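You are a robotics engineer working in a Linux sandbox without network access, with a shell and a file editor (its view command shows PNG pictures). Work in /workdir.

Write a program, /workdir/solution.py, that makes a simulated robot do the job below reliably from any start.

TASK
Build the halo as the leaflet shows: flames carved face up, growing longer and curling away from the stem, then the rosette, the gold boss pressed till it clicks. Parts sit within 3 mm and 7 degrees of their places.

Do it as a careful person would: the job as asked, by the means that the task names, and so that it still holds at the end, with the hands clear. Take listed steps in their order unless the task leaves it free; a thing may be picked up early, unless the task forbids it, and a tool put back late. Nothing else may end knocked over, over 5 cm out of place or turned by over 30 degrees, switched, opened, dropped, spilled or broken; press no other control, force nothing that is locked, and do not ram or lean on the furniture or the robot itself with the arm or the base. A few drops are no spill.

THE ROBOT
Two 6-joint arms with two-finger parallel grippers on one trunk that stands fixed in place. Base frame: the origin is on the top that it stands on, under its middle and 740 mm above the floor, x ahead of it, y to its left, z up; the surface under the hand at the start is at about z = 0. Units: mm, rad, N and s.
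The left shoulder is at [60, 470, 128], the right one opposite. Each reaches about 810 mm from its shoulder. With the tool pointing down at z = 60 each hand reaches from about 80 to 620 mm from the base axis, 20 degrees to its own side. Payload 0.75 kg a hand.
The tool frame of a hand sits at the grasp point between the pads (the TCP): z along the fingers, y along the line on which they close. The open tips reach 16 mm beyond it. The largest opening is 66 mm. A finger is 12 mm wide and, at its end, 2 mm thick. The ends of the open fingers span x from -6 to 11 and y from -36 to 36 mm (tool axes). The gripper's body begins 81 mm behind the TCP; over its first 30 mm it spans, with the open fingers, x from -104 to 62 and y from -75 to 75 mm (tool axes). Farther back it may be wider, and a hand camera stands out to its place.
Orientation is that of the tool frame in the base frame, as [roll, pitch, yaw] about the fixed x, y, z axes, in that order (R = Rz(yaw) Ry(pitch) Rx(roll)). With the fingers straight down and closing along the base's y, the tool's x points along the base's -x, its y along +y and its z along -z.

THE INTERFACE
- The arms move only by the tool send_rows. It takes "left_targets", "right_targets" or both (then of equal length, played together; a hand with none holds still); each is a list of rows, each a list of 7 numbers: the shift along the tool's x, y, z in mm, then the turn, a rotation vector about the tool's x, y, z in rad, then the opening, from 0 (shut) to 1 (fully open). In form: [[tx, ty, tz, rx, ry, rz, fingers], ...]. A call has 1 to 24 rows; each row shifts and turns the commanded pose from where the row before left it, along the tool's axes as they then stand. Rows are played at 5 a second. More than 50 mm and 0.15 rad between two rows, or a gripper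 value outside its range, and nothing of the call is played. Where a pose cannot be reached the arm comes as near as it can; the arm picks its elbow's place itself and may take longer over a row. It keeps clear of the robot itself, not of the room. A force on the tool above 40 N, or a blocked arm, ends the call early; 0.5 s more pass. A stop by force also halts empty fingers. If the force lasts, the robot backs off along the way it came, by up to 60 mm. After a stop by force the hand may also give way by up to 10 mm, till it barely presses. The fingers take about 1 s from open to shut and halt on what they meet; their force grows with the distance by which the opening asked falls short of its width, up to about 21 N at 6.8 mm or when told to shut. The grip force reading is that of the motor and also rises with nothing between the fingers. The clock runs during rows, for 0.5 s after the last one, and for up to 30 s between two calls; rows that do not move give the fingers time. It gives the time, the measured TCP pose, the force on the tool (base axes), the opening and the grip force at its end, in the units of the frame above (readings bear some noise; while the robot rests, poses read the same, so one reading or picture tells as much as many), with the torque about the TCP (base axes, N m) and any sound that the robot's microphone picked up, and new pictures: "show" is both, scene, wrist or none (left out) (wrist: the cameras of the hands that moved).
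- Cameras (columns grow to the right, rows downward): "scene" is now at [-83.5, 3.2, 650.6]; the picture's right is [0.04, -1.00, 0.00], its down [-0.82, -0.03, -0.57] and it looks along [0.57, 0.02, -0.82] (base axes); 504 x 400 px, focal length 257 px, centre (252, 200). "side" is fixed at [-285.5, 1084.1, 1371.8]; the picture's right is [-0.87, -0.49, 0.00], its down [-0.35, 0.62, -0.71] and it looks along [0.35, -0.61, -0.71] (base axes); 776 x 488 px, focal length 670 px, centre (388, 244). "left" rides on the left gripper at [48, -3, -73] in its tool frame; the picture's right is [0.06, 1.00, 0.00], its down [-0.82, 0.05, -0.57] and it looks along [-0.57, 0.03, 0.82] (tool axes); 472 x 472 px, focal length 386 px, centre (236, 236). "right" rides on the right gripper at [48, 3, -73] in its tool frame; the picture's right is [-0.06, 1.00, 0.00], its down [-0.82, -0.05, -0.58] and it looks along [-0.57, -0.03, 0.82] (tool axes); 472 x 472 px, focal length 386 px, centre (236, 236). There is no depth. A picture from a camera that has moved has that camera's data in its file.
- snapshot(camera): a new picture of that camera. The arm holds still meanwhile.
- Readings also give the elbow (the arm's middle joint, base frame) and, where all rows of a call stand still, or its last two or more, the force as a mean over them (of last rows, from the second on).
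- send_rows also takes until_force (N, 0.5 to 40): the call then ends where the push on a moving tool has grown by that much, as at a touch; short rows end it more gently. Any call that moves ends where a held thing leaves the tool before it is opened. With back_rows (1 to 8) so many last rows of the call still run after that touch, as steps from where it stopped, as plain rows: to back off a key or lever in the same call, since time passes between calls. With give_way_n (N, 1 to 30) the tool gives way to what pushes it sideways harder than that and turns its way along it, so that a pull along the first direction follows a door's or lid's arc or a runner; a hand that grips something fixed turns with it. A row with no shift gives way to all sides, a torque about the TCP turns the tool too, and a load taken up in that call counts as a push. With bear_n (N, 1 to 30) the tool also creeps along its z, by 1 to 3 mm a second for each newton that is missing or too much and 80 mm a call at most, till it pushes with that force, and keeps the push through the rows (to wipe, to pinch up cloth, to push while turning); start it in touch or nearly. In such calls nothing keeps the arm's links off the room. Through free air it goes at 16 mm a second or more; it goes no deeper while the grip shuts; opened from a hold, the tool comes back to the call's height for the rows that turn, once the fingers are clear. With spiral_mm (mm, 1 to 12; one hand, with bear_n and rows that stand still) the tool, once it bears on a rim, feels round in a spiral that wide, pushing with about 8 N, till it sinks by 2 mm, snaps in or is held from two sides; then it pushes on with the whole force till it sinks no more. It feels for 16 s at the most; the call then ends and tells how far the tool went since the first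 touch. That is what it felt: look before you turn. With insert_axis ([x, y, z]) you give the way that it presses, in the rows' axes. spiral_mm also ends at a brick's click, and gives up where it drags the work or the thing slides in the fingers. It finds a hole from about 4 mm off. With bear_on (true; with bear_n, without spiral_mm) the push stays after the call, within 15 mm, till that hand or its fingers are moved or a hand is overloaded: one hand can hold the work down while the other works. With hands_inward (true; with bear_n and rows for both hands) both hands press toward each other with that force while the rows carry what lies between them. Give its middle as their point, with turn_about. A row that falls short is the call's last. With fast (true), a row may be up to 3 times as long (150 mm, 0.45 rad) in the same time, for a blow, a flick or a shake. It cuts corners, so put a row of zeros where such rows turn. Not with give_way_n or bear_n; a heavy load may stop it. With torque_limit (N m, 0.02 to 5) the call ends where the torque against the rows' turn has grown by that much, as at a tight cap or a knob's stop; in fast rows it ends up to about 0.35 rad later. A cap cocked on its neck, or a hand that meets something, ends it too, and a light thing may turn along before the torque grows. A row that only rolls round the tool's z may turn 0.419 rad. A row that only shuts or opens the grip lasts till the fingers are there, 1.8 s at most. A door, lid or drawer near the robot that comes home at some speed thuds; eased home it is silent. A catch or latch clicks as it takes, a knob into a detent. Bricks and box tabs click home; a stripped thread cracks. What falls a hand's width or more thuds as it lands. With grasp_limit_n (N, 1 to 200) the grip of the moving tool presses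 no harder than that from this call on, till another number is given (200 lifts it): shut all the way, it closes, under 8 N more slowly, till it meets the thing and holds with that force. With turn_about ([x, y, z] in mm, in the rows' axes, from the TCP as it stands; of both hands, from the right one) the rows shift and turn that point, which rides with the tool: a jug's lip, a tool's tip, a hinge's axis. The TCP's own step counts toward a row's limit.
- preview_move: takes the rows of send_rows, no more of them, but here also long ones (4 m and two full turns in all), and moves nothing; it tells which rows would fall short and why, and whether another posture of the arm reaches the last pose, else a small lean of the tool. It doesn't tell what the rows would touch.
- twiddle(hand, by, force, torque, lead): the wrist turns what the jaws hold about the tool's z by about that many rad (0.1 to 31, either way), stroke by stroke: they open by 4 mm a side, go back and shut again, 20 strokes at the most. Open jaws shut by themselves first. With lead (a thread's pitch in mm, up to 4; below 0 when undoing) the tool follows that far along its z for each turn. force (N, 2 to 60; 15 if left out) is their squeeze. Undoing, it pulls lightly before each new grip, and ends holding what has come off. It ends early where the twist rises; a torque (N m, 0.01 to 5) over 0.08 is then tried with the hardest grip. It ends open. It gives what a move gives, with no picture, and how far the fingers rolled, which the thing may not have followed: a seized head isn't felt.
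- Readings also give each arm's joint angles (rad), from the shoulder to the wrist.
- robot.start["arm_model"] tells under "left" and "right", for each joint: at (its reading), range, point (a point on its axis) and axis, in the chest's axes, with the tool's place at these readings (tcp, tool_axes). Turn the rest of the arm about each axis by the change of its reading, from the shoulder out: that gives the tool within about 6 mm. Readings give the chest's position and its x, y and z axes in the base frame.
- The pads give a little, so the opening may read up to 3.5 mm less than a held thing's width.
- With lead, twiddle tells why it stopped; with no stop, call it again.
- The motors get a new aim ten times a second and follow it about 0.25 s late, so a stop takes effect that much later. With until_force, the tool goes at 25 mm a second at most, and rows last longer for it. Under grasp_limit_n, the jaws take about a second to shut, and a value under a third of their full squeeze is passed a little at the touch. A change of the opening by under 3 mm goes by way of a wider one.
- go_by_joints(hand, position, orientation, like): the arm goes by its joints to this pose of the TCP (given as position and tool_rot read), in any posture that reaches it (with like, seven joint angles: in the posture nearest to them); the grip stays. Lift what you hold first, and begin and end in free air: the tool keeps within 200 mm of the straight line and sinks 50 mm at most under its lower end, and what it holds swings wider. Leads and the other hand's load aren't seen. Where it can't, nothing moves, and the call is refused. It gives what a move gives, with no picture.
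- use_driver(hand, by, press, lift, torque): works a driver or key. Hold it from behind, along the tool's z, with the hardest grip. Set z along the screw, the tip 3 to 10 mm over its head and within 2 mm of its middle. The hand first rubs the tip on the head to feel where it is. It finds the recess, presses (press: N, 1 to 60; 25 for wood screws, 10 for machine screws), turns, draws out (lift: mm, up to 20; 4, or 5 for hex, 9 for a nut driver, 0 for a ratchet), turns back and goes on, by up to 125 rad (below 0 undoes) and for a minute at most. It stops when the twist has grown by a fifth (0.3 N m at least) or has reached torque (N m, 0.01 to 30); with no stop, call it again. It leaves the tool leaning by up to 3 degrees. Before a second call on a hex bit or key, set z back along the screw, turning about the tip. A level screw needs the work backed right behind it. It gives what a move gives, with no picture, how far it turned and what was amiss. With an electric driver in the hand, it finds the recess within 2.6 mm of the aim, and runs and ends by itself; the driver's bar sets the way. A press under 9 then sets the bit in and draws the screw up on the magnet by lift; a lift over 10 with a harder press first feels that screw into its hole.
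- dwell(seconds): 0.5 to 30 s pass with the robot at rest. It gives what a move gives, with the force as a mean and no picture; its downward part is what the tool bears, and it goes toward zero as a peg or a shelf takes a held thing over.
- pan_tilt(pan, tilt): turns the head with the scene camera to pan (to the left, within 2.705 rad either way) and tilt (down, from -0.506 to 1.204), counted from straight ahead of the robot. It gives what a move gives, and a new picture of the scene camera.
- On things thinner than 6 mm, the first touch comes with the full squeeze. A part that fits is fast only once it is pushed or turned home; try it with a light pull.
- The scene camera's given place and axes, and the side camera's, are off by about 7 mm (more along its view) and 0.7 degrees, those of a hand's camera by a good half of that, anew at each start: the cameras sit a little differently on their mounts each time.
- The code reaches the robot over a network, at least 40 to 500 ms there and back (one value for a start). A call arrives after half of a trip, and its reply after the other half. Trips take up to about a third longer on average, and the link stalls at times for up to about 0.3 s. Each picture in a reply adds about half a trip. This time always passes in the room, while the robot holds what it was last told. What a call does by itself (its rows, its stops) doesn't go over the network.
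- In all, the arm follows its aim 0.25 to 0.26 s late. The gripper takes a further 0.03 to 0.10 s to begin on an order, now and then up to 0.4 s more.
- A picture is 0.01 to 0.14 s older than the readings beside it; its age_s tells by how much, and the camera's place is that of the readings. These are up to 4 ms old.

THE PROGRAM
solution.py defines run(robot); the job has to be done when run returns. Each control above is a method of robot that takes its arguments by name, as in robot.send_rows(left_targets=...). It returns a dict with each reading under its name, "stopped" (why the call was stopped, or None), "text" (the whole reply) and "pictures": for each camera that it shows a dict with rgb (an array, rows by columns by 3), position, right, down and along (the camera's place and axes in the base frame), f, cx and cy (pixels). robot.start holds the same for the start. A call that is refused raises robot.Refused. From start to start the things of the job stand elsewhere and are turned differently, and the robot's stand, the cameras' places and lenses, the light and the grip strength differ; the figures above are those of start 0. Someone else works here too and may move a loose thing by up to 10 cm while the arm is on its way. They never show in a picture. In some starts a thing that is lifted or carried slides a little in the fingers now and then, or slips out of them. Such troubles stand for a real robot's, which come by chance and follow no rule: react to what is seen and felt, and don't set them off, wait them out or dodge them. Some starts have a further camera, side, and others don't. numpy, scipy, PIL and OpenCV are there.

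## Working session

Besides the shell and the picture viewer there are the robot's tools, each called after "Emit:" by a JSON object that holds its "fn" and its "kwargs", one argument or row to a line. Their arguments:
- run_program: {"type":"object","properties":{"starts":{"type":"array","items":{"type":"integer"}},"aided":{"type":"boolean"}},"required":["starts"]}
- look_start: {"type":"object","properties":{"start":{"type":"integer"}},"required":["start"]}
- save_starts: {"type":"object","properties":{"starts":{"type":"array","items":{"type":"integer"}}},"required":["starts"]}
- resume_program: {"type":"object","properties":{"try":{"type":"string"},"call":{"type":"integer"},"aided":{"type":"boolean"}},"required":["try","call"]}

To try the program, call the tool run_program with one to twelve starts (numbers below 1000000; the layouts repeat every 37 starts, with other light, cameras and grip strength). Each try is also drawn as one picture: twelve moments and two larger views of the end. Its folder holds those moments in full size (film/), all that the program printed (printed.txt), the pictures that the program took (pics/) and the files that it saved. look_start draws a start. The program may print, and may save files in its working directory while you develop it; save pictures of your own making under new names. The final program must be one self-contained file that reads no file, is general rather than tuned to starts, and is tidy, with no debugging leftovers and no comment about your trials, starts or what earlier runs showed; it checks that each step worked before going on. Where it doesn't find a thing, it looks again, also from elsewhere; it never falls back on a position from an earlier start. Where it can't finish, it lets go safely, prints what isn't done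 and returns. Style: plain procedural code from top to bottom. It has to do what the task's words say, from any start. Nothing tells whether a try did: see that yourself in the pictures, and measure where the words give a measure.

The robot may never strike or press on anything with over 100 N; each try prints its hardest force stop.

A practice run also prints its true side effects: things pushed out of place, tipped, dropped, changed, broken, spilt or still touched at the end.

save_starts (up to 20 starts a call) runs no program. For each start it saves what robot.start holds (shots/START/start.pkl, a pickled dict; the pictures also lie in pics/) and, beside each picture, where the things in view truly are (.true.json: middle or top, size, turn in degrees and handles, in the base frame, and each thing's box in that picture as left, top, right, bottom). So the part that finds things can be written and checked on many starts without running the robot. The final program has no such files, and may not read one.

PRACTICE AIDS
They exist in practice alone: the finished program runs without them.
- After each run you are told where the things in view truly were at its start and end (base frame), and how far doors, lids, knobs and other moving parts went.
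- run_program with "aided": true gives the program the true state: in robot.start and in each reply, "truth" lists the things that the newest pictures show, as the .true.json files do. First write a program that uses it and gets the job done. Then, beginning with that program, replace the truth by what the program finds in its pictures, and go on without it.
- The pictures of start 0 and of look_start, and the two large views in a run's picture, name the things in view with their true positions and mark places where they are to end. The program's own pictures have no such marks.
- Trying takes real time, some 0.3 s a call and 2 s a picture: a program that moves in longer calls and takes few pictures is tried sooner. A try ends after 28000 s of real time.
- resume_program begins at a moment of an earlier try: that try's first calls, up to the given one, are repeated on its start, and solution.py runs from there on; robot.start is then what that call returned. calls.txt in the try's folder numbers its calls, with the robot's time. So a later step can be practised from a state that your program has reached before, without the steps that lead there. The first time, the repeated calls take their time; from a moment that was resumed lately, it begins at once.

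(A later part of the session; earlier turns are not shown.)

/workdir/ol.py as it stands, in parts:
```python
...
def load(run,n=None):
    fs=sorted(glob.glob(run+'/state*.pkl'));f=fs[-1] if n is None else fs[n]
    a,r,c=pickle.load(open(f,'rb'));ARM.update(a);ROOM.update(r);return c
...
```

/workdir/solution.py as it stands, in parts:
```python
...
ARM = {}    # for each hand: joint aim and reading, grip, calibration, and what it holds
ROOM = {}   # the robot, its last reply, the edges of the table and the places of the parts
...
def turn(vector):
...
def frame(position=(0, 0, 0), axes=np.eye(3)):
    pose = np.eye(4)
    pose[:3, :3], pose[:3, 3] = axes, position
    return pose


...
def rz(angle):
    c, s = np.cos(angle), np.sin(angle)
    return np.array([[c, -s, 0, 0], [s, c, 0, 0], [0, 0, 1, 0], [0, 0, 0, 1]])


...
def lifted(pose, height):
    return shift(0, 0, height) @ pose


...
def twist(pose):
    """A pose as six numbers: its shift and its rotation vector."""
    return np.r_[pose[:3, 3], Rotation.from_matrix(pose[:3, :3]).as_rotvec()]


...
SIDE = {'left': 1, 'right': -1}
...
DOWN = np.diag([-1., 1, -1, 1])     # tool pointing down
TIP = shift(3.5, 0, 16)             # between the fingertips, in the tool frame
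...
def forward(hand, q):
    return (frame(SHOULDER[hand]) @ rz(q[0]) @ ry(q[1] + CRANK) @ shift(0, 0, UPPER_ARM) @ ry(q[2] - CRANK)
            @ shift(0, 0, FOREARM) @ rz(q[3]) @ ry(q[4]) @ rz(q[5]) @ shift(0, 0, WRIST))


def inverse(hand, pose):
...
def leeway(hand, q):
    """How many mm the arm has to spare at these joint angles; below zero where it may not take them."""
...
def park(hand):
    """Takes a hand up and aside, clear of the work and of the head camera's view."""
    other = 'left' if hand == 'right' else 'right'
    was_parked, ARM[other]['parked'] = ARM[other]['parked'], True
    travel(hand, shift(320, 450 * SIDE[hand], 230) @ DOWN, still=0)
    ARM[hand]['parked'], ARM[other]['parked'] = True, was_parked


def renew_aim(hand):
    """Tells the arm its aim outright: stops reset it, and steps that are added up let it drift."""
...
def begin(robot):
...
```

```bash
cd /workdir && cat build.py | head -20; cat > eP.py <<'E'
def run(robot):
    begin(robot)
    rng=np.random.default_rng(1);out=[]
    ROOM['foot']=(np.array([-900,900.]),np.array([700,700.]));ROOM['right wall']=-900;ROOM['back wall']=900
    for hand in SIDE: park(hand)
    hand='left';renew_aim(hand);here=forward(hand,ARM[hand]['aim'])
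    while len(out)<1100:
        r,b=rng.uniform(105,215),rng.uniform(-1.9,-0.1)
        p=[60+r*np.cos(b),470+r*np.sin(b),rng.choice([3,14,35,62,90])]
        a,s=rng.uniform(0,6.283),rng.choice([0,0.2,0.4,0.6])
        pose=frame(p,turn([s*np.cos(a),s*np.sin(a),0]))@rz(b+rng.uniform(-2.9,2.9))@DOWN@inv(TIP)
        q=inverse(hand,pose);l=leeway(hand,q)
        if not -3<l<35: continue
        far=lifted(frame(np.r_[np.cos(b),np.sin(b),0]*(300-r))@pose,100-p[2]);qf=inverse(hand,far)
        if leeway(hand,qf)<8: continue
        q0=ARM[hand]['aim'];way=[forward(hand,q0+(qf-q0)*k/6) for k in range(7)]+[forward(hand,qf+(q-qf)*k/4) for k in range(1,5)]
        rows=[twist(inv(u)@v).tolist()+[0.85] for u,v in zip(way,way[1:])]
        try: t=robot.preview_move(left_targets=rows)['text']
        except robot.Refused as e: t='REFUSED '+str(e)
        out.append((q,l,t))
    pickle.dump(out,open('prev.pkl','wb'))
E
python3 build.py eP.py && tail -3 solution.py
```

```text
import sys,re
fs=['a_base.py','b_arm.py','c_see.py','d_find.py','e_plan.py','f_job.py']
s='\n\n\n'.join(open('/workdir/p/'+f).read().strip('\n') for f in fs)+'\n'
if 'final' in sys.argv:
    s=''.join(l for l in s.splitlines(True) if '#dbg' not in l)
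else:
    s+='\n'+open('/workdir/p/dbg.py').read()
    for a in sys.argv[1:]: s+='\n'+open(a).read()
compile(s,'solution.py','exec')
open('/workdir/solution.py','w').write(s)
        except robot.Refused as e: t='REFUSED '+str(e)
        out.append((q,l,t))
    pickle.dump(out,open('prev.pkl','wb'))
```

Emit:
{"fn": "run_program", "kwargs": {
  "starts": [1],
  "aided": true
}}

```text
start 1: the program ran to its end; ended at 145 s after 1103 calls; force stops 0; side effects: none; picture: runs/044_start1/film.png
truly, at the start (base frame, mm): halo disc middle [319.0, -10.0, 19.0], turned -90.0 degrees; crown flame middle [157.0, -110.0, 8.0], turned 72.0 degrees; left long flame middle [455.0, 149.0, 8.0], turned 94.0 degrees; right long flame middle [351.0, -167.0, 8.0], turned 50.0 degrees; left medium flame middle [136.0, 5.0, 8.0], turned -163.0 degrees; right medium flame middle [449.0, 342.0, 8.0], turned 106.0 degrees; left short flame middle [469.0, -71.0, 8.0], turned 64.0 degrees; right short flame middle [174.0, 129.0, 8.0], turned 9.0 degrees; left tiny flame middle [329.0, 324.0, 8.0], turned 51.0 degrees; right tiny flame middle [277.0, -357.0, 8.0], turned 128.0 degrees; lotus rosette middle [206.0, -233.0, 7.0], turned -157.0 degrees; gold boss middle [375.0, 131.0, 9.0], turned 79.0 degrees; halo leaflet middle [619.0, -10.0, 133.0], turned -90.0 degrees
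truly, at the end (base frame, mm): halo disc middle [319.0, -10.0, 19.0], turned -90.0 degrees; crown flame middle [157.0, -110.0, 8.0], turned 72.0 degrees; left long flame middle [455.0, 149.0, 8.0], turned 94.0 degrees; right long flame middle [351.0, -167.0, 8.0], turned 50.0 degrees; left medium flame middle [136.0, 5.0, 8.0], turned -163.0 degrees; right medium flame middle [449.0, 342.0, 8.0], turned 106.0 degrees; left short flame middle [469.0, -71.0, 8.0], turned 64.0 degrees; right short flame middle [174.0, 129.0, 8.0], turned 9.0 degrees; left tiny flame middle [329.0, 324.0, 8.0], turned 51.0 degrees; right tiny flame middle [277.0, -357.0, 8.0], turned 128.0 degrees; lotus rosette middle [206.0, -233.0, 7.0], turned -157.0 degrees; gold boss middle [375.0, 131.0, 9.0], turned 79.0 degrees; bud finial middle [240.0, 450.0, 21.0], turned -90.0 degrees; lantern roof middle [365.0, 545.0, 32.0], turned -90.0 degrees; battery candle middle [240.0, 650.0, 31.0], turned -90.0 degrees; lantern base middle [335.0, 790.0, 20.0], turned -90.0 degrees
```

```bash
cd /workdir && ls && cat p/b_arm.py
```

```text
an1.py
an2.py
an3.py
an4.py
ba_disc.py
ba_fl.py
build.py
cal24_left.pkl
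cal24_right.pkl
chk.py
disc.pkl
e1.py
e10.py
e10b.py
e2.py
e3.py
e4.py
e5.py
e6.py
e7.py
e8.py
e9.py
eH.py
eP.py
eS.py
eT.py
ed.py
end040.txt
end042.txt
exp1.py
exp2.py
exp3.py
exp4.py
exp5.py
exp6.py
exp7.py
exp8.py
exp9.py
fits24.pkl
fl_init.py
flames.pkl
geo.py
kin0.py
lg.sh
lib0.py
lib1.py
log.txt
ml.py
mm.py
mont.py
ol.py
orth.pkl
p
p_old14
p_old20
p_old22
p_old26
p_old28
p_old30
p_old35
p_old37
p_old40
pics
plot.py
r1.py
r2.py
r3.py
res.sh
runs
shots
sm.sh
solution.py
solution_040.py
solution_042.py
start0
t1.py
t10.py
t11.py
t12.py
t13.py
t2.py
t3.py
t4.py
t5.py
t6.py
t7.py
t8.py
t9.py
test1.py
test2.py
tp.py
truths.py
tv.py
v
vis0.py
# ---------------------------------------------------------------- the arms

SIDE = {'left': 1, 'right': -1}
SHOULDER = {hand: np.array([60., 470 * side, 128]) for hand, side in SIDE.items()}
UPPER_ARM, FOREARM, WRIST, CRANK = 305.9, 300.0, 199.7, 0.1974
JOINT_LOW = np.array([-3.0, -1.8, 0.5, -1.5, 0.2, -2.94])
JOINT_HIGH = np.array([3.0, 1.2, 3.05, 1.5, 2.18, 2.94])
DOWN = np.diag([-1., 1, -1, 1])     # tool pointing down
TIP = shift(3.5, 0, 16)             # between the fingertips, in the tool frame
FULL_OPENING = 66
TRAVEL_HEIGHT = 62                  # of the fingertips
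HAND_SHAPE = np.array([(x, side * y, z) for x, y, z in (
    (-2, 30, 16), (9, 30, 16), (3, 10, 16), (-15, 48, -20), (15, 48, -20), (-22, 70, -60), (0, 72, -60), (22, 70, -60),
    (62, 12, -75), (40, 30, -80), (62, 12, -111), (-60, 25, -100), (-104, 12, -111), (-104, 12, -150),
    (50, 50, -200), (-50, 50, -200)) for side in (1, -1)])
BODY_SHAPE = HAND_SHAPE[HAND_SHAPE[:, 2] < -50]
ELBOW_SHAPE = [(-18, -42, 315), (-18, 42, 315)]     # the back corners of the upper arm


def forward(hand, q):
    return (frame(SHOULDER[hand]) @ rz(q[0]) @ ry(q[1] + CRANK) @ shift(0, 0, UPPER_ARM) @ ry(q[2] - CRANK)
            @ shift(0, 0, FOREARM) @ rz(q[3]) @ ry(q[4]) @ rz(q[5]) @ shift(0, 0, WRIST))


def inverse(hand, pose):
    w = pose[:3, 3] - WRIST * pose[:3, 2] - SHOULDER[hand]
    waist = np.arctan2(w[1], w[0])
    elbow = np.arccos(np.clip((w @ w - UPPER_ARM ** 2 - FOREARM ** 2) / (2 * UPPER_ARM * FOREARM), -1, 1))
    up = (np.arctan2(np.hypot(w[0], w[1]), w[2])
          - np.arctan2(FOREARM * np.sin(elbow), UPPER_ARM + FOREARM * np.cos(elbow)))
    m = (rz(waist) @ ry(up + elbow)).T @ pose
    return np.array([waist, up - CRANK, elbow + CRANK, np.arctan2(m[1, 2], m[0, 2]),
                     np.arccos(np.clip(m[2, 2], -1, 1)), np.arctan2(m[2, 1], -m[2, 0])])


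def tool_at(hand, q):
    """Where the tool truly is when the joints read q."""
    return forward(hand, q + ARM[hand]['calibration'][:6])


def tool(hand):
    return tool_at(hand, ARM[hand]['q'])


def joints_for(hand, pose):
    return inverse(hand, pose) - ARM[hand]['calibration'][:6]


def mount(hand, calibration=None):
    """The hand camera's pose in the tool frame."""
    c = ARM[hand]['calibration'] if calibration is None else calibration
    return ARM[hand]['mount'] @ frame(c[6:9], turn(c[9:]))


def azimuth(hand, point):
    return np.arctan2(point[1] - SHOULDER[hand][1], point[0] - SHOULDER[hand][0])


def read_pose(reply, hand):
    return frame(reply[hand + '_position'], Rotation.from_euler('xyz', reply[hand + '_tool_rot']).as_matrix())


def camera_pose(picture):
    return frame(picture['position'], np.array([picture['right'], picture['down'], picture['along']]).T)


def opening(hand):
    return ROOM['reply'][hand + '_opening']


def push_on(hand):
    """The upward force on the tool."""
    return ROOM['reply'][hand + '_wrist_force'][2]


def off_shoulders(points):
    return np.hypot(points[..., 0] - SHOULDER['left'][0], abs(points[..., 1]) - SHOULDER['left'][1])


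def clearance(points):
    """How far points keep off the mast, the shoulders, the walls and the leaning leaflets; all must be above ground."""
    x, y, z = points.T
    mast = np.hypot(x + 0.3 * np.maximum(z - 95, 0), y) - np.interp(z, (20, 40), (54, 32))
    shoulder = off_shoulders(points) - np.interp(z, (100, 135), (101, 62))
    behind = np.minimum(np.interp(y, *ROOM['foot']) + 0.5 * z, ROOM['back wall']) - x - 8
    return min(mast.min(), shoulder.min(), behind.min(), y.min() - ROOM['right wall'] - 8, 10 * (z.min() + 9))


def leeway(hand, q):
    """How many mm the arm has to spare at these joint angles; below zero where it may not take them."""
    elbow = apply(frame(SHOULDER[hand]) @ rz(q[0]) @ ry(q[1]), ELBOW_SHAPE)
    joints = min((q - JOINT_LOW).min(), (JOINT_HIGH - q).min(), SIDE[hand] * q[0] + 2, 1 - SIDE[hand] * q[0])
    body = apply(forward(hand, q), BODY_SHAPE)      # where the robot itself believes the gripper's body to be
    return min(joints / 0.015, elbow[:, 1].min() - ROOM['right wall'], clearance(apply(tool_at(hand, q), HAND_SHAPE)),
               clearance(body + [0, 0, 4]) + 2, body[:, 2].min())


def raised(pose):
    return lifted(pose, max(0, TRAVEL_HEIGHT - (pose @ TIP)[2, 3]))


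def reaches(hand, pose, spare=0):
    """Whether the tool can come down to a pose from the travel height."""
    q = joints_for(hand, pose)
    return (leeway(hand, q) > spare and leeway(hand, joints_for(hand, raised(pose))) > spare
            and all(abs(q - barred).max() > 0.07 for barred in ARM[hand]['barred']))


def note(hand, reply):
    """Takes in a reply: where the arm is, and whether the boss was last heard to snap home or to pop loose."""
    ROOM['reply'], ARM[hand]['q'] = reply, inverse(hand, read_pose(reply, hand))
    heard = str(reply.get('heard'))
    home, loosened = max(heard.rfind('snap'), heard.rfind('click')), heard.rfind('pop')
    if home != loosened:
        ROOM['clicked'] = home > loosened


def send(hand, aims, still=2, look=False, **options):
    """Plays joint aims as rows of tool steps. Tells whether all of them were played."""
    arm = ARM[hand]
    poses = [forward(hand, q) for q in [arm['aim'], *aims]]
    steps = [twist(inv(a) @ b).tolist() for a, b in zip(poses, poses[1:])] + [[0.] * 6] * still
    rows = [step + [min(arm['grip'] / FULL_OPENING, 1.)] for step in steps]
    arm['aim'], complete = ([arm['aim'], *aims])[-1], True
    while rows and complete:
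        show = 'wrist' if look and len(rows) <= 24 else 'none'
        reply = ROOM['robot'].send_rows(**{hand + '_targets': rows[:24]}, show=show, **options)
        rows, complete = rows[24:], not reply['stopped'] and 'out of reach' not in reply['text']
        note(hand, reply)
        dbg_call(hand, reply, complete) #dbg
    if hand in reply.get('pictures', {}):
        arm['q'] = inverse(hand, camera_pose(reply['pictures'][hand]) @ inv(arm['mount']))
    if 'out of reach' in reply['text']:
        arm['barred'].append(arm['aim'])
    if not complete:
        arm['aim'] = arm['q']
    return complete


def set_grip(hand, width, look=False):
    ARM[hand]['grip'] = float(width)
    return send(hand, [], still=5, look=look)


def line(hand, start, end, step):
    """Joint angles for a sweep of the tool about the shoulder; the wrist rolls evenly, never through its end stop."""
    ends = []
    for q in (start, end):
        pose = forward(hand, q)
        bearing, radius = azimuth(hand, pose[:3, 3]), norm((pose[:3, 3] - SHOULDER[hand])[:2])
        lean = twist(pose @ rz(q[0] - q[5]) @ DOWN)[3:]
        ends.append(np.r_[bearing, radius, pose[2, 3], lean, q[5] - q[0]])
    change, apart = ends[1] - ends[0], gap(forward(hand, start), forward(hand, end))
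    count = int(max(norm(apart[:3]) / step, norm(apart[3:]) / 0.12, abs(change[6]) / 0.12)) + 1
    between = [ends[0] + change * k / count for k in range(1, count)]
    return [inverse(hand, frame(apply(flat(*SHOULDER[hand][:2], v[0]), (v[1], 0, v[2])), turn(v[3:6]))
                    @ DOWN @ rz(v[6])) for v in between] + [end]


def slack(q, sense):
    """How far the aim of each joint has to lead it, for friction and weight, when it moves in this sense."""
    load = 6.29 * np.sin(q[1] + CRANK) + 3.81 * np.sin(q[1] + q[2])
    return np.where(sense > 0, [2.5, 5 - 1.6 * load, 3.5, 1.5, 3, 4], [-2, -3 - 4 * load, -11, -1.5, -8, -4]) / 1000


def drive(hand, path, **options):
    """Takes the joints along a path, each aim leading by its joint's slack, and eases into the end."""
    arm = ARM[hand]
    before, end = [arm['q'], *path][-2:]
    length = norm(gap(forward(hand, before), forward(hand, end)) * [1, 1, 1, 200, 200, 200])
    path = path[:-1] + [end + (before - end) * left / length for left in (12, 5, 1.5) if left < 0.7 * length] + [end]
    aim, reached, aims = arm['aim'], arm['q'], []
    run = np.zeros(6) #dbg
    for q in path:
        change = q - reached
        moving = abs(change) > 0.0015
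        new = np.where(moving, q + slack(q, change), aim)
        reached = np.where(moving, q, reached)
        run = np.where(moving, np.where(run * change > 0, run + change, change), run) #dbg
        step = gap(forward(hand, new), forward(hand, aim))
        count = int(max(norm(step[:3]) / 47, norm(step[3:]) / 0.14)) + 1
        aims += [aim + (new - aim) * (k + 1) / count for k in range(count)]
        aim = new
    complete = send(hand, aims, **options)
    dbg_miss(hand, end, run) #dbg
    return complete


def move(hand, pose, step=15, **options):
    return drive(hand, line(hand, ARM[hand]['q'], joints_for(hand, pose), step), **options)


def drawn_in(hand, q):
    """The joint angles with the tool drawn towards the shoulder, if it is far out."""
    pose = forward(hand, q)
    outward = (pose[:3, 3] - SHOULDER[hand]) * [1, 1, 0]
    return inverse(hand, frame(outward * (min(340 / norm(outward), 1) - 1)) @ pose)


def route(hand, start, end, step):
    """The way between two raised poses: straight if that is clear, else the best one over the open table."""
    near, far = drawn_in(hand, start), drawn_in(hand, end)
    routes, costs = [[start, end], [start, near, end], [start, far, end], [start, near, far, end]], []
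    for x, y in ((280, 120), (330, 270)):
        hub = joints_for(hand, shift(x, SIDE[hand] * y, TRAVEL_HEIGHT + 20) @ DOWN)
        turning = [np.r_[hub[:5], start[5]], np.r_[hub[:5], end[5]]]
        routes += [[start, *turning, end], [start, near, *turning, far, end]]
    enough = min(leeway(hand, start), leeway(hand, end), 8) - 1
    for stops in routes:
        path = [q for a, b in zip(stops, stops[1:]) for q in line(hand, a, b, 12)]
        costs.append(sum(max(0, enough - leeway(hand, q)) for q in path) + len(path) / 20)
        if costs[0] < len(path) / 20 + 1 and len(costs) == 1:
            break
    stops = routes[np.argmin(costs)]
    if len(costs) > 1: dbg_note('   route', np.argmin(costs), np.array(costs), round(enough), min(leeway(hand, q) for a, b in zip(stops, stops[1:]) for q in line(hand, a, b, 12)).round(1)) #dbg
    return [q for a, b in zip(stops, stops[1:]) for q in line(hand, a, b, step)]


def travel(hand, pose, **options):
    """Goes up, across and down to a pose, after parking the other hand."""
    arm, other = ARM[hand], 'left' if hand == 'right' else 'right'
    if not ARM[other]['parked']:
        park(other)
    if arm['parked']:
        renew_aim(hand)
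    arm['parked'] = False
    up, above = joints_for(hand, raised(tool(hand))), joints_for(hand, raised(pose))
    path = line(hand, arm['q'], up, 15) + route(hand, up, above, 42 if arm['hold'] is None else 30)
    if raised(pose)[2, 3] > pose[2, 3] + 1:
        path += [above] + line(hand, above, joints_for(hand, pose), 15)
    return drive(hand, path, **options)


def park(hand):
    """Takes a hand up and aside, clear of the work and of the head camera's view."""
    other = 'left' if hand == 'right' else 'right'
    was_parked, ARM[other]['parked'] = ARM[other]['parked'], True
    travel(hand, shift(320, 450 * SIDE[hand], 230) @ DOWN, still=0)
    ARM[hand]['parked'], ARM[other]['parked'] = True, was_parked


def renew_aim(hand):
    """Tells the arm its aim outright: stops reset it, and steps that are added up let it drift."""
    arm = ARM[hand]
    pose = forward(hand, arm['aim'])
    reply = ROOM['robot'].go_by_joints(hand=hand, position=pose[:3, 3].tolist(),
                                       orientation=Rotation.from_matrix(pose[:3, :3]).as_euler('xyz').tolist(),
                                       like=list(ROOM['reply'][hand + '_joint angles']))
    note(hand, reply)
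    dbg_call(hand, reply, True) #dbg


def stir(hand, pose, width, calm=0, **options):
    """Eases the tool to a pose while the wrist stirs by so many mm, after some calm rows, to work past friction."""
    q = joints_for(hand, pose)
    start = ARM[hand]['aim']
    end = q + 0.6 * slack(q, np.ones(6)) + 0.4 * slack(q, -np.ones(6)) - [0, 0, 0.004, 0, 0, 0]
    aims, rows = [], 15 + calm
    for row in range(1, rows + 1):
        size = width / WRIST * np.interp(row, (calm, calm + 3, rows - 4, rows), (0, 1, 1, 0))
        circling = np.array([0, 0, 0, np.sin(1.2 * row), np.sin(0.85 * row), np.sin(row + 1)])
        aims.append(start + (end - start) * min(1, row / 8) + size * circling)
    return send(hand, aims, still=0, **options)
```

```bash
cd /workdir && cat p/f_job.py
```

```text
# ---------------------------------------------------------------- handling

def holds(hand, name):
    return ARM[hand]['hold'] is not None and -6 < opening(hand) - PART[name]['width'] < 7


def pivot(hand):
    """How far the held part has tipped in the fingers."""
    return slant(ARM[hand]['grasp'] @ ARM[hand]['hold'])


def firm(hand, name):
    """Whether the held part sits level in the fingers, with its widest point between the pads."""
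    arm = ARM[hand]
    along, _, back = apply(inv(TIP) @ arm['hold'], PART[name]['hinge'])
    return pivot(hand) < 0.18 and back < 2.5 and (along if name in FLAMES else abs(along)) < 4.2


def check_hold(hand, name):
    """Measures how the part sits in the fingers. Tells whether it is there."""
    if not holds(hand, name):
        return False
    (view, hidden), part = background(hand_view(hand), name), PART[name]
    expected = tool(hand) @ ARM[hand]['hold']
    spread = (3, 3, 2, 0.05, 0.07, 0.08) if name in FLAMES else (3, 2, 1, 0.02, 0.02 if name == BOSS else 0.06, 0.06)
    found = fit(view, part, expected, spread, (16, 12, 8, 5, 3, 2, 2), hidden)
    if not good(found, 0.8):
        rough = slide(view, part, expected, 50, np.arange(-0.2, 0.21, 0.05), hidden=hidden)
        again = fit(view, part, rough, 2 * np.array(spread), (20, 16, 12, 8, 5, 3, 2, 2), hidden)
        found = max(found, again, key=lambda result: result['count'])
    dbg_note('   hold', found['count'], round(found['share'], 2), show6(twist(inv(expected) @ found['pose'])), 'vs grasp', show6(twist(ARM[hand]['grasp'] @ inv(tool(hand)) @ found['pose']))) #dbg
    if good(found, 0.55):
        ARM[hand]['hold'] = inv(tool(hand)) @ found['pose']
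    return good(found, 0.55)


def check_tipping(hand, name, before):
    """Measures how the held part has tipped since its hold was this one; it may be half hidden by now."""
    (view, hidden), part = background(hand_view(hand), name), PART[name]
    spread = (0.06, 0.06, 0.06, 0.01, 0.1, 0.02)
    found = fit(view, part, tool(hand) @ before, spread, (16, 12, 8, 5, 3, 2, 2), hidden,
                tool(hand) @ ARM[hand]['hold'], part['hinge'])
    dbg_note('   tipping', found['count'], round(found['share'], 2), 'vs grasp', show6(twist(ARM[hand]['grasp'] @ inv(tool(hand)) @ found['pose']))) #dbg
    if good(found, 0.7):
        ARM[hand]['hold'] = inv(tool(hand)) @ found['pose']
    return good(found, 0.7)


def let_go(hand, name, room=8, look=False):
    """Opens the fingers by so much more than the part's width and lifts them straight off it."""
    arm = ARM[hand]
    set_grip(hand, min(max(opening(hand) + 2, PART[name]['width']) + room, FULL_OPENING))
    arm['hold'] = None
    above = joints_for(hand, lifted(tool(hand), 18))
    path = line(hand, arm['q'], above, 4) + line(hand, above, joints_for(hand, lifted(tool(hand), 45)), 14)
    drive(hand, path, look=look)


def lose(hand, name):
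    print('The', PART[name]['real'], 'has slipped out of the fingers.')
    ARM[hand]['hold'] = None


def take(hand, name, grasp):
    """Comes down on a part, looking on the way, and shuts the fingers on it. Tells whether they hold it."""
    arm = ARM[hand]
    say('pick', name, hand, show6(twist(grasp @ DOWN))) #dbg
    arm['grip'] = open_width(name)
    travel(hand, lifted(ROOM['at'][name] @ grasp, 30), look=True, still=3)
    for _ in range(3):
        pose = sight(hand, name)
        if pose is None:
            forget(name)
            return False
        ROOM['at'][name] = resting(pose)
        pose = frame(pose[:3, 3], resting(pose)[:3, :3])
        if not can_take(hand, name, pose, grasp, -1):
            return False
        error = gap(tool(hand), pose @ grasp)
        if norm(error[:2]) < 6 and norm(error[3:]) < 0.1:
            break
        move(hand, lifted(pose @ grasp, 30), look=True, still=3)
    forget(name)
    if not move(hand, pose @ grasp, 6) or norm(gap(tool(hand) @ TIP, pose @ grasp @ TIP)[:3]) > 6:
        move(hand, lifted(tool(hand), 45))
        return False
    set_grip(hand, 0)
    arm.update(hold=inv(tool(hand)) @ pose, grasp=grasp, part=name)
    if not holds(hand, name):
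        let_go(hand, name)
    return holds(hand, name)


def pick(hand, name, grasp):
    """Takes a part and lifts it. Tells whether it is in the fingers and was measured there."""
    if not take(hand, name, grasp):
        return False
    move(hand, lifted(tool(hand), 35), 10, look=True)
    if check_hold(hand, name):
        return True
    put_back(hand)
    ROOM['at'].pop(name, None)
    return False


def put(hand, name, spot):
    """Lays the held part down at a spot; the table levels it. Tells whether it got there."""
    arm = ARM[hand]
    say('put', name, hand, show6(twist(spot))) #dbg
    if holds(hand, name):
        travel(hand, raised(spot @ arm['grasp']), look=True)
        check_hold(hand, name)
    if not holds(hand, name):
        lose(hand, name)
        return False
    held = level(spot @ arm['grasp'] @ arm['hold'])
    pose = spot @ inv(held) @ spot @ arm['grasp']
    if not reaches(hand, pose):
        pose, spot = spot @ arm['grasp'], held
    move(hand, pose, 8)
    let_go(hand, name)
    ROOM['at'][name] = spot
    return True


def put_back(hand):
    """Lays what the hand holds down where it was taken from, or on a free spot if it leant on something there."""
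    name = ARM[hand]['part']
    spots = [ROOM['last'][PART[name]['real']]]
    if spots[0][2, 3] != 0:
        spots = free_spots(name, spots[0], hand, ARM[hand]['grasp']) + spots
    put(hand, name, spots[0])


def fingertip_poses(point):
    """The hands and tool poses that put the shut fingertips on a point, the easiest first."""
    for lean in [(0, 0, 0)] + [way for size in (0.2, 0.4, 0.6) for way in circle(size, 0, 8)]:
        for hand in nearest_hands(point):
            for yaw in (0, 0.8, -0.8, 1.6, -1.6):
                pose = frame(point, turn(lean)) @ rz(azimuth(hand, point) + yaw) @ DOWN @ inv(TIP)
                if reaches(hand, pose, 2):
                    yield hand, pose


def stroke(ways, depths=(0,)):
    """Draws the shut fingertips along the first of these ways, each a start and a step, that a hand can go.

    They are aimed lower by one depth after the other, until they bear on something.
    """
    for start, step in ways:
        for hand, pose in fingertip_poses(start):
            end = frame(step) @ pose
            if reaches(hand, end):
                say('stroke', hand, start, step) #dbg
                ARM[hand]['grip'] = 0
                travel(hand, lifted(pose, 25), still=4)
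                for depth in depths:
                    if not move(hand, lifted(pose, -depth), 4) or push_on(hand) > 11:
                        break
                move(hand, lifted(end, -depth), 4)
                move(hand, lifted(end, 40), 6, still=0)
                return


def drag(name):
    """Drags a part that the fingers cannot get round into the open, with the fingertips on its top."""
    top = apply(ROOM['at'][name], PART[name]['centre'] * [1, 1, 2])
    outline = apply(level(ROOM['at'][name]), PART[name]['footprint'])
    steps = [step for step in circle(40, 0, 16) if clearance(outline + step) > -8]
    steps.sort(key=lambda step: -min(room_at((top + step)[:2], name), 60)
               + 0.3 * abs(off_shoulders(top + step) - 360))
    say('nudge', name) #dbg
    stroke([(top, step) for step in steps], range(-3, 10, 2))
    forget(name)


def rake(place):
    """Pushes what is perched at a place off the parts under it. The fingertips pass just above their tops."""
    place, peg = np.r_[place[:2], 20], ROOM['at'][DISC][:2, 3]
    hub = 36 if ROSETTE in ROOM['fitted'] else 16
    ways = [way for way in circle(1, 0, 16) if clearance(place + np.outer((40, 80), way)) > 20
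            and norm((place + np.outer(range(-45, 50, 5), way))[:, :2] - peg, axis=1).min() > hub]
    ways.sort(key=lambda way: -min(room_at((place + 60 * way)[:2], None), 40) - 0.2 * way[:2] @ (place[:2] - peg))
    say('rake', place) #dbg
    stroke([(place - 45 * way, 90 * way) for way in ways])


def dislodge(name):
    """Gets a part that cannot be taken as it lies into the open."""
    if perched(name) and not in_place(name):
        place = middle(name)
        forget(name)
        rake(place)
    else:
        drag(name)


def set_aside(name):
    """Moves a part to a free spot from which it can be fitted later, or be turned over."""
    grasp, pose = working_grasps(name)[0], ROOM['at'][name]
    hands = [hand for hand in nearest_hands(middle(name))
             if name not in FLAMES or reaches(hand, place_of(name, ROOM['site']) @ grasp)]
    plan = plan_move(name, [spot for hand in hands for spot in free_spots(name, pose, hand, grasp)])
    if plan is None:
        dislodge(name)
    elif pick(plan[0], name, plan[1]):
        put(plan[0], name, plan[2])


def turn_up(name):
    """Takes a part that lies wrongly to a free spot, tips it past its balance there and lets it fall face up."""
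    plan = None if perched(name) else plan_tipping(name)
    if plan is None:
        set_aside(name)
        return
    hand, grasp, spot = plan
    release, fall = tipped(name, grasp)
    if not take(hand, name, grasp):
        return
    say('turn up', name, hand, show6(twist(spot)), joints_for(hand, spot @ release)) #dbg
    travel(hand, lifted(spot @ release, 70), still=0)
    if holds(hand, name):
        move(hand, spot @ release, 10)
        ROOM['last'][PART[name]['real']], ARM[hand]['hold'] = spot, None
    else:
        lose(hand, name)
    set_grip(hand, FULL_OPENING if PART[name]['real'] != BOSS else open_width(name))
    away = frame(25 * spot[:3, :3] @ fall) @ tool(hand)
    move(hand, away, 8, still=0)
    move(hand, lifted(away, 60), still=0)


def take_stock(wanted):
    """Surveys the table and turns face up what lies otherwise. Tells whether the wanted parts lie ready."""
    for attempt in range(10):
        if survey(wanted):
            wrong = [name for name in loose() if name not in KIT]
            if not wrong:
                return True
            if perched(wrong[0]) and attempt % 2:
                dislodge(wrong[0])
            else:
                turn_up(wrong[0])
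        elif ROOM['heaps'] and missing(ROOM['last']):
            lost_at = ROOM['last'][missing(ROOM['last'])[0]][:3, 3]
            rake(min(ROOM['heaps'], key=lambda heap: norm(heap - lost_at)))
        else:
            break
    return False


# ---------------------------------------------------------------- fitting

MOST_BIAS = np.array([4, 4, 5, 0.02, 0.02, 0.02])


def see_halo(hand, name, wide=False):
    """Measures the disc past the part that is being fitted, and updates the places of all that is on it."""
    view, disc, hold = hand_view(hand), ROOM['at'][DISC], ARM[hand]['hold']
    hidden = cover(view, PART[name], place_of(name, disc) if hold is None else tool(hand) @ hold, 13)
    for other in loose():
        hidden |= cover(view, PART[other], ROOM['at'][other], 13)
    model = halo_model([other for other in ROOM['fitted'] if other in FLAMES and other != name])
    starts = [None, slide(view, model, disc, 30, (-0.06, -0.03, 0, 0.03, 0.06), hidden=hidden)] if wide else [None]
    found = max((fit(view, model, disc, (4, 4, 0.4, 0.003, 0.003, 0.05), (12, 8, 6, 4, 3, 2, 2), hidden, start)
                 for start in starts), key=lambda result: result['count'])
    dbg_note('   halo', found['count'], round(found['share'], 2), show6(twist(inv(disc) @ found['pose'])), show6(twist(found['pose']))) #dbg
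    lying = good(found, 0.55) and abs(found['pose'][2, 3]) < 4 and slant(found['pose']) < 0.03
    if lying:
        move_halo(lifted(level(found['pose']), found['pose'][2, 3]))
    return lying


def astray(hand, name, turns):
    """How far the nose of the held part is from where it belongs, in base axes."""
    nose = frame(PART[name]['nose'])
    return gap(tool(hand) @ ARM[hand]['hold'] @ nose, place_of(name, ROOM['at'][DISC], turns) @ nose)


def feel_home(hand, name, turns):
    """Lines the held part up and lets it down under a light load, stirring, for as long as it sinks.

    A push makes the soft arm slide outward, so the aim goes inward with it. How far the part skids as it lands is
    allowed for at its next landing. Gives how high the part still stands.
    """
    arm, entry, nose = ARM[hand], PART[name]['entry'], frame(PART[name]['nose'])
    inward = rz(azimuth(hand, ROOM['at'][DISC][:3, 3]))[:3, 0] * -0.45
    hold, off, bias, stalls, corrections = arm['hold'], astray(hand, name, turns), np.zeros(6), 0, 0
    hinge, skid = apply(hold, PART[name]['hinge']), np.zeros(3)
    for step in range(28):
        height = off[2]
        aloft, inside = height > entry + 1, height < entry - 2.5
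        lining_up = step == 0 or (not inside and norm(off[:2]) > (1.1 + 0.1 * corrections if aloft else 2.2))
        touching, landing = not (aloft and lining_up), aloft and not lining_up
        if aloft:
            skid = arm['skids'][name] * landing
        push = 0 if lining_up else 2 if aloft else 4.5 if inside else 2.7
        wanted = (entry + 3 if aloft else height + 1) if lining_up else min(height, entry) - push
        goal = lifted(place_of(name, ROOM['at'][DISC], turns), wanted) @ nose
        aim = frame(goal[:3, 3] + bias[:3] - skid + inward * min(push, 2.7), turn(bias[3:]) @ goal[:3, :3])
        aim = aim @ inv(arm['hold'] @ nose)
        if leeway(hand, joints_for(hand, aim)) < -4:
            break
        complete = stir(hand, aim, 1.6, calm=8 * landing, look=touching)
        if touching and holds(hand, name):
            if (name == BOSS or not check_tipping(hand, name, hold)) and check_hold(hand, name):
                hold = arm['hold']
            see_halo(hand, name)
        if not holds(hand, name):
            break
        off = astray(hand, name, turns)
        if landing and off[2] <= entry + 1:
            arm['skids'][name] = (skid + off[:3] * [0.7, 0.7, 0]).clip(-3, 3)
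        if off[2] > entry + 1:
            gains = [0.5, 0.5, 0.5, 0.3, 0.3, 0.3]
        else:
            gains = [0.35 * (off[2] > entry - 2.5 and not aloft)] * 2 + [0] * 4
        bias = (bias - (off - [0, 0, wanted, 0, 0, 0]) * gains).clip(-MOST_BIAS, MOST_BIAS)
        dbg_note('   off', step, 'L' if lining_up else 'P', show6(twist(inv(place_of(name, ROOM['at'][DISC], turns) @ nose) @ tool(hand) @ arm['hold'] @ nose)), 'out %.1f' % (off[:3] @ inward / -0.45), 'bias', bias[:3], 'skid', skid, 'grasp', show6(twist(arm['grasp'] @ arm['hold']))) #dbg
        corrections += lining_up
        stalls = 0 if height - off[2] > 0.7 else stalls + (not lining_up)
        slipping = (pivot(hand) > (0.35 if off[2] < entry - 5 else 0.24)
                    or norm(apply(arm['hold'], PART[name]['hinge']) - hinge) > 5)
        home = off[2] < 1.5 or (name == BOSS and ROOM['clicked'])
        if home or stalls > (1 if off[2] < entry - 8 else 3) or corrections > 12 or slipping or not complete:
            break
    return off[2]


def insert(hand, name, turns):
    """Brings the held part into its slot, or over the peg. Tells whether it is in far enough to be let go."""
    arm, entry = ARM[hand], PART[name]['entry']
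    for _ in range(3):
        say('insert', name, hand) #dbg
        above = lifted(place_of(name, ROOM['at'][DISC], turns), entry + 35)
        travel(hand, raised(above @ arm['grasp']), look=True, still=3)
        if not (check_hold(hand, name) and firm(hand, name) and see_halo(hand, name, wide=True)):
            return False
        pose = place_of(name, ROOM['at'][DISC], turns) @ inv(arm['hold'])
        if not reaches(hand, pose, -3):
            return False
        move(hand, lifted(pose, entry + 8), 8, still=0)
        deep = feel_home(hand, name, turns) < 0.55 * entry
        if deep or (name == BOSS and ROOM['clicked']) or not holds(hand, name):
            return holds(hand, name)
        stalled = tool(hand)
        move(hand, lifted(stalled, 16), 3, look=True)
        if holds(hand, name) and not see_halo(hand, name):
            # The halo has come up with the part, so the part is in.
            say('hooked') #dbg
            move(hand, stalled, 3)
            return True
    return False


def straighten(hand):
    """Uses the flame just fitted as a handle to slide the halo back onto its site."""
    error = gap(ROOM['site'], ROOM['at'][DISC])
    if 4 < norm(error[:2]) + 150 * abs(error[5]) < 40:
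        change = level(ROOM['site']) @ inv(level(ROOM['at'][DISC]))
        if leeway(hand, joints_for(hand, change @ tool(hand))) > -2:
            say('straighten', show6(error)) #dbg
            stir(hand, change @ tool(hand), 0.5)
            move_halo(change @ ROOM['at'][DISC])


def press_to_click(hand):
    """Bears down little by little until the boss clicks, then eases off. Much more force would spring it again."""
    arm = ARM[hand]
    start = arm['aim']
    for depth in range(3, 25, 3):
        aim = inverse(hand, lifted(forward(hand, start), -depth))
        complete = send(hand, line(hand, arm['aim'], aim, 1.5), still=3)
        say('bear', depth, ROOM['clicked'], (tool(hand) @ TIP)[:3, 3], ROOM['reply'][hand + '_wrist_force']) #dbg
        if ROOM['clicked'] or not complete or push_on(hand) > 18:
            break
    send(hand, line(hand, arm['aim'], start, 3))


def press(hand, name, pose, depth):
    """Presses with shut fingers from a pose of the tool, aiming this much lower, and comes up again."""
    ARM[hand]['grip'] = 0
    travel(hand, lifted(pose, 30), look=True, still=5)
    before = ROOM['at'][DISC]
    see_halo(hand, name)
    pose = ROOM['at'][DISC] @ inv(before) @ pose
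    move(hand, lifted(pose, 8), 8, still=0)
    if name == BOSS:
        stir(hand, lifted(pose, -2), 1.2, calm=4)
        if not ROOM['clicked']:
            press_to_click(hand)
    else:
        move(hand, lifted(pose, -depth), 2, still=4)
    say('pressed', name, show6(gap(tool(hand), pose))) #dbg
    move(hand, lifted(pose, 25), 4, still=0)


def seat(hand, name):
    """Presses a part that stands proud, or the boss till it clicks, with the hand above it. Tells if it is home."""
    for depth in (8, 14, 20, None):
        see_halo(hand, name, wide=True)
        height = seating(hand_view(hand), name)
        done = ROOM['clicked'] if name == BOSS else height is not None and height < (1.3 if depth else 2.5)
        if done or height is None or depth is None:
            return done
        above, place = tool(hand), place_of(name, ROOM['at'][DISC])
        if name in FLAMES:
            pose = place @ shift(-7, 0, 16) @ DOWN
        else:
            top = (0, 0, 17) if name == BOSS else (0, 11, 12)
            pose = frame(place[:3, 3]) @ rz(heading(above @ DOWN)) @ frame(top) @ DOWN
        press(hand, name, pose @ inv(TIP), depth)
        ARM[hand]['grip'] = open_width(name)
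        move(hand, above, look=True, still=5)


def fit_part(hand, name):
    """Fits the held part, lets go of it and checks it. Tells whether it is home."""
    ROOM['clicked'] = False
    turns = easiest_turns(hand, name, ARM[hand]['grasp'], ROOM['at'][DISC])
    if not insert(hand, name, turns):
        if holds(hand, name):
            print(f'The {name} did not go in and is laid down again.')
        put_back(hand)
        ROOM['at'].pop(name, None)      # so that it is looked at anew
        pinpoint_halo()
        return False
    if name in FLAMES and astray(hand, name, turns)[2] < 6:
        straighten(hand)
    if name == BOSS and not ROOM['clicked']:
        press_to_click(hand)
    ROOM['last'][name] = tool(hand) @ ARM[hand]['hold']
    let_go(hand, name, 3.5 if name in FLAMES else 5, look=True)
    return seat(hand, name)


def reseat(name):
    """Goes back to a part that is in its place, or nearly, and seats it. Tells whether it is home."""
    poses = [lifted(place_of(name, ROOM['at'][DISC]) @ grasp, 45) for grasp in working_grasps(name)]
    hand, pose = min(((hand, pose) for hand in SIDE for pose in poses),
                     key=lambda plan: strain(*plan) + 10 * (not reaches(*plan)))
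    ARM[hand]['grip'] = open_width(name)
    travel(hand, pose, look=True, still=3)
    return seat(hand, name)


# ---------------------------------------------------------------- the job

def set_out_disc():
    """Brings the disc to where both hands reach all its slots, moving aside what lies there."""
    site = ROOM['site'] = choose_site()
    if site is None:
        return False
    say('site', show6(twist(ROOM['site']))) #dbg
    for _ in range(20):
        if not take_stock(KIT):
            continue
        disc, blockers = ROOM['at'][DISC], in_the_way(DISC, site)
        if norm(gap(disc, site)[:3]) < 15 and workable(disc, 1):
            if study_disc(DISC_VIEWS[1:]):
                ROOM['site'] = level(ROOM['at'][DISC])
                return True
            continue
        if blockers:
            set_aside(blockers[0])
            continue
        turned = [site @ rz(side * k * np.pi / 6) for k in range(1, 7) for side in (1, -1)]
        plan = plan_move(DISC, [site]) or plan_move(DISC, [spot for spot in turned if not in_the_way(DISC, spot)])
        if plan is None:
            return False
        hand, grasp, spot = plan
        if pick(hand, DISC, grasp) and put(hand, DISC, spot):
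            pinpoint_halo()
    return False


def slide_halo_back():
    """Slides the halo back to its site by the peg, after clearing the way."""
    disc, site = ROOM['at'][DISC], ROOM['site']
    blockers = [other for pose in (site, frame(gap(disc, site)[:3] / 2) @ site)
                for name in [DISC] + ROOM['fitted'] for other in in_the_way(name, pose)]
    plan = plan_move(DISC, [site])
    if blockers:
        set_aside(blockers[0])
    elif plan is not None:
        hand, grasp, _ = plan
        say('slide halo', hand) #dbg
        if take(hand, DISC, grasp):
            move(hand, site @ inv(level(tool(hand) @ ARM[hand]['hold'])) @ tool(hand), 5)
            let_go(hand, DISC)
            disc = site
        move_halo(disc)
        pinpoint_halo()


def add(name):
    """Fits one part to the halo, clearing its way and trying again where a step fails."""
    misses, slides = 0, 0
    for attempt in range(18):
        if not take_stock([name]):
            misses += 1
            if misses == 2:
                return False
            continue
        disc, done = ROOM['at'][DISC], False
        strayed = norm(gap(disc, ROOM['site'])[:2]) > 25
        if name in FLAMES and slides < 6 and (strayed or not workable(disc, 0, hands=1)):
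            slides += 1
            slide_halo_back()
            continue
        if strayed:
            ROOM['site'] = level(disc)
        on_top = [other for other in loose() if perched(other)]
        blockers, plan = on_top + in_the_way(name, disc), plan_fitting(name, ROOM['at'][name], disc)
        if in_place(name) and attempt % 3:
            forget(name)
            done = reseat(name)
        elif on_top and attempt % 2 == 0:
            dislodge(on_top[0])
        elif blockers or plan is None:
            set_aside((blockers + [name])[0])
        else:
            done = pick(plan[0], name, plan[1]) and fit_part(plan[0], name)
        if done:
            ROOM['fitted'].append(name)
            move_halo(ROOM['at'][DISC])
            return True
    return False


def review():
    """Looks the halo over with both hands, presses down what has risen, and gives the parts that are not home."""
    doubtful = FLAMES + [ROSETTE]
    for hand in SIDE:
        if doubtful and look_at(hand, ROOM['at'][DISC][:3, 3], 230) is not None and see_halo(hand, BOSS, wide=True):
            heights = {name: seating(hand_view(hand), name) for name in doubtful}
            doubtful = [name for name, height in heights.items() if height is None or height > 2]
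    amiss = [name for name in doubtful if not reseat(name)]
    return amiss if ROOM['clicked'] or reseat(BOSS) else amiss + [BOSS]


def begin(robot):
    ROOM.update(robot=robot, reply=robot.start, at={}, last={}, fitted=[], strays=[], sightings=[], spots=[],
                clicked=False)
    ROOM['head error'] = np.eye(4)
    for hand in SIDE:
        pose = read_pose(robot.start, hand)
        q = inverse(hand, pose)
        ARM[hand] = dict(aim=q, q=q, grip=FULL_OPENING, hold=None, parked=False, barred=[],
                         skids={name: np.zeros(3) for name in ORDER},
                         calibration=np.zeros(12), mount=inv(pose) @ camera_pose(robot.start['pictures'][hand]))
    picture = robot.start['pictures']['scene']
    map_table(view_of(picture, camera_pose(picture)))


def build():
    """Builds the halo in the leaflet's order. Gives the parts that are not home."""
    if not (find_disc() and survey(KIT) and set_out_disc()):
        return ORDER
    dbg_save('disc set') #dbg
    for name in ORDER:
        if not add(name):
            return ORDER[ORDER.index(name):]
        dbg_save(name + ' done') #dbg
    return review()


def run(robot):
    begin(robot)
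    try:
        amiss = build()
    except robot.Refused as refusal:
        print('A move was refused:', refusal)
        amiss = [name for name in ORDER if name not in ROOM['fitted']]
    for hand in SIDE:
        if ARM[hand]['hold'] is not None:
            put_back(hand)
    for hand in SIDE:
        if not ARM[hand]['parked']:
            park(hand)
    print('Not done: ' + ', '.join(amiss) if amiss else 'The halo is built and the boss has clicked.')
    dbg_end() #dbg
```

```bash
cd /workdir && cat eP.py && cat build.py && python3 - <<'E'
import pickle,collections,re
d=pickle.load(open('runs/044_start1/prev.pkl','rb'))
c=collections.Counter(re.sub(r'-?\d+(\.\d+)?','N',t)[:260] for q,l,t in d)
for k,v in c.most_common(12): print(v,k,'\n')
E
```

```text
def run(robot):
    begin(robot)
    rng=np.random.default_rng(1);out=[]
    ROOM['foot']=(np.array([-900,900.]),np.array([700,700.]));ROOM['right wall']=-900;ROOM['back wall']=900
    for hand in SIDE: park(hand)
    hand='left';renew_aim(hand);here=forward(hand,ARM[hand]['aim'])
    while len(out)<1100:
        r,b=rng.uniform(105,215),rng.uniform(-1.9,-0.1)
        p=[60+r*np.cos(b),470+r*np.sin(b),rng.choice([3,14,35,62,90])]
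        a,s=rng.uniform(0,6.283),rng.choice([0,0.2,0.4,0.6])
        pose=frame(p,turn([s*np.cos(a),s*np.sin(a),0]))@rz(b+rng.uniform(-2.9,2.9))@DOWN@inv(TIP)
        q=inverse(hand,pose);l=leeway(hand,q)
        if not -3<l<35: continue
        far=lifted(frame(np.r_[np.cos(b),np.sin(b),0]*(300-r))@pose,100-p[2]);qf=inverse(hand,far)
        if leeway(hand,qf)<8: continue
        q0=ARM[hand]['aim'];way=[forward(hand,q0+(qf-q0)*k/6) for k in range(7)]+[forward(hand,qf+(q-qf)*k/4) for k in range(1,5)]
        rows=[twist(inv(u)@v).tolist()+[0.85] for u,v in zip(way,way[1:])]
        try: t=robot.preview_move(left_targets=rows)['text']
        except robot.Refused as e: t='REFUSED '+str(e)
        out.append((q,l,t))
    pickle.dump(out,open('prev.pkl','wb'))
import sys,re
fs=['a_base.py','b_arm.py','c_see.py','d_find.py','e_plan.py','f_job.py']
s='\n\n\n'.join(open('/workdir/p/'+f).read().strip('\n') for f in fs)+'\n'
if 'final' in sys.argv:
    s=''.join(l for l in s.splitlines(True) if '#dbg' not in l)
else:
    s+='\n'+open('/workdir/p/dbg.py').read()
    for a in sys.argv[1:]: s+='\n'+open(a).read()
compile(s,'solution.py','exec')
open('/workdir/solution.py','w').write(s)
956 every row is in reach 

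117 left hand would fall short: row N (row N: the arm would meet the robot's body; short by N mm and N rad; no clear posture reaches the last pose from here; it does with the tool turned by [N, N, N] rad about the base axes) 

27 left hand would fall short: row N (row N: the arm would meet the robot's body; short by N mm and N rad; no clear posture reaches the last pose from here) 
```

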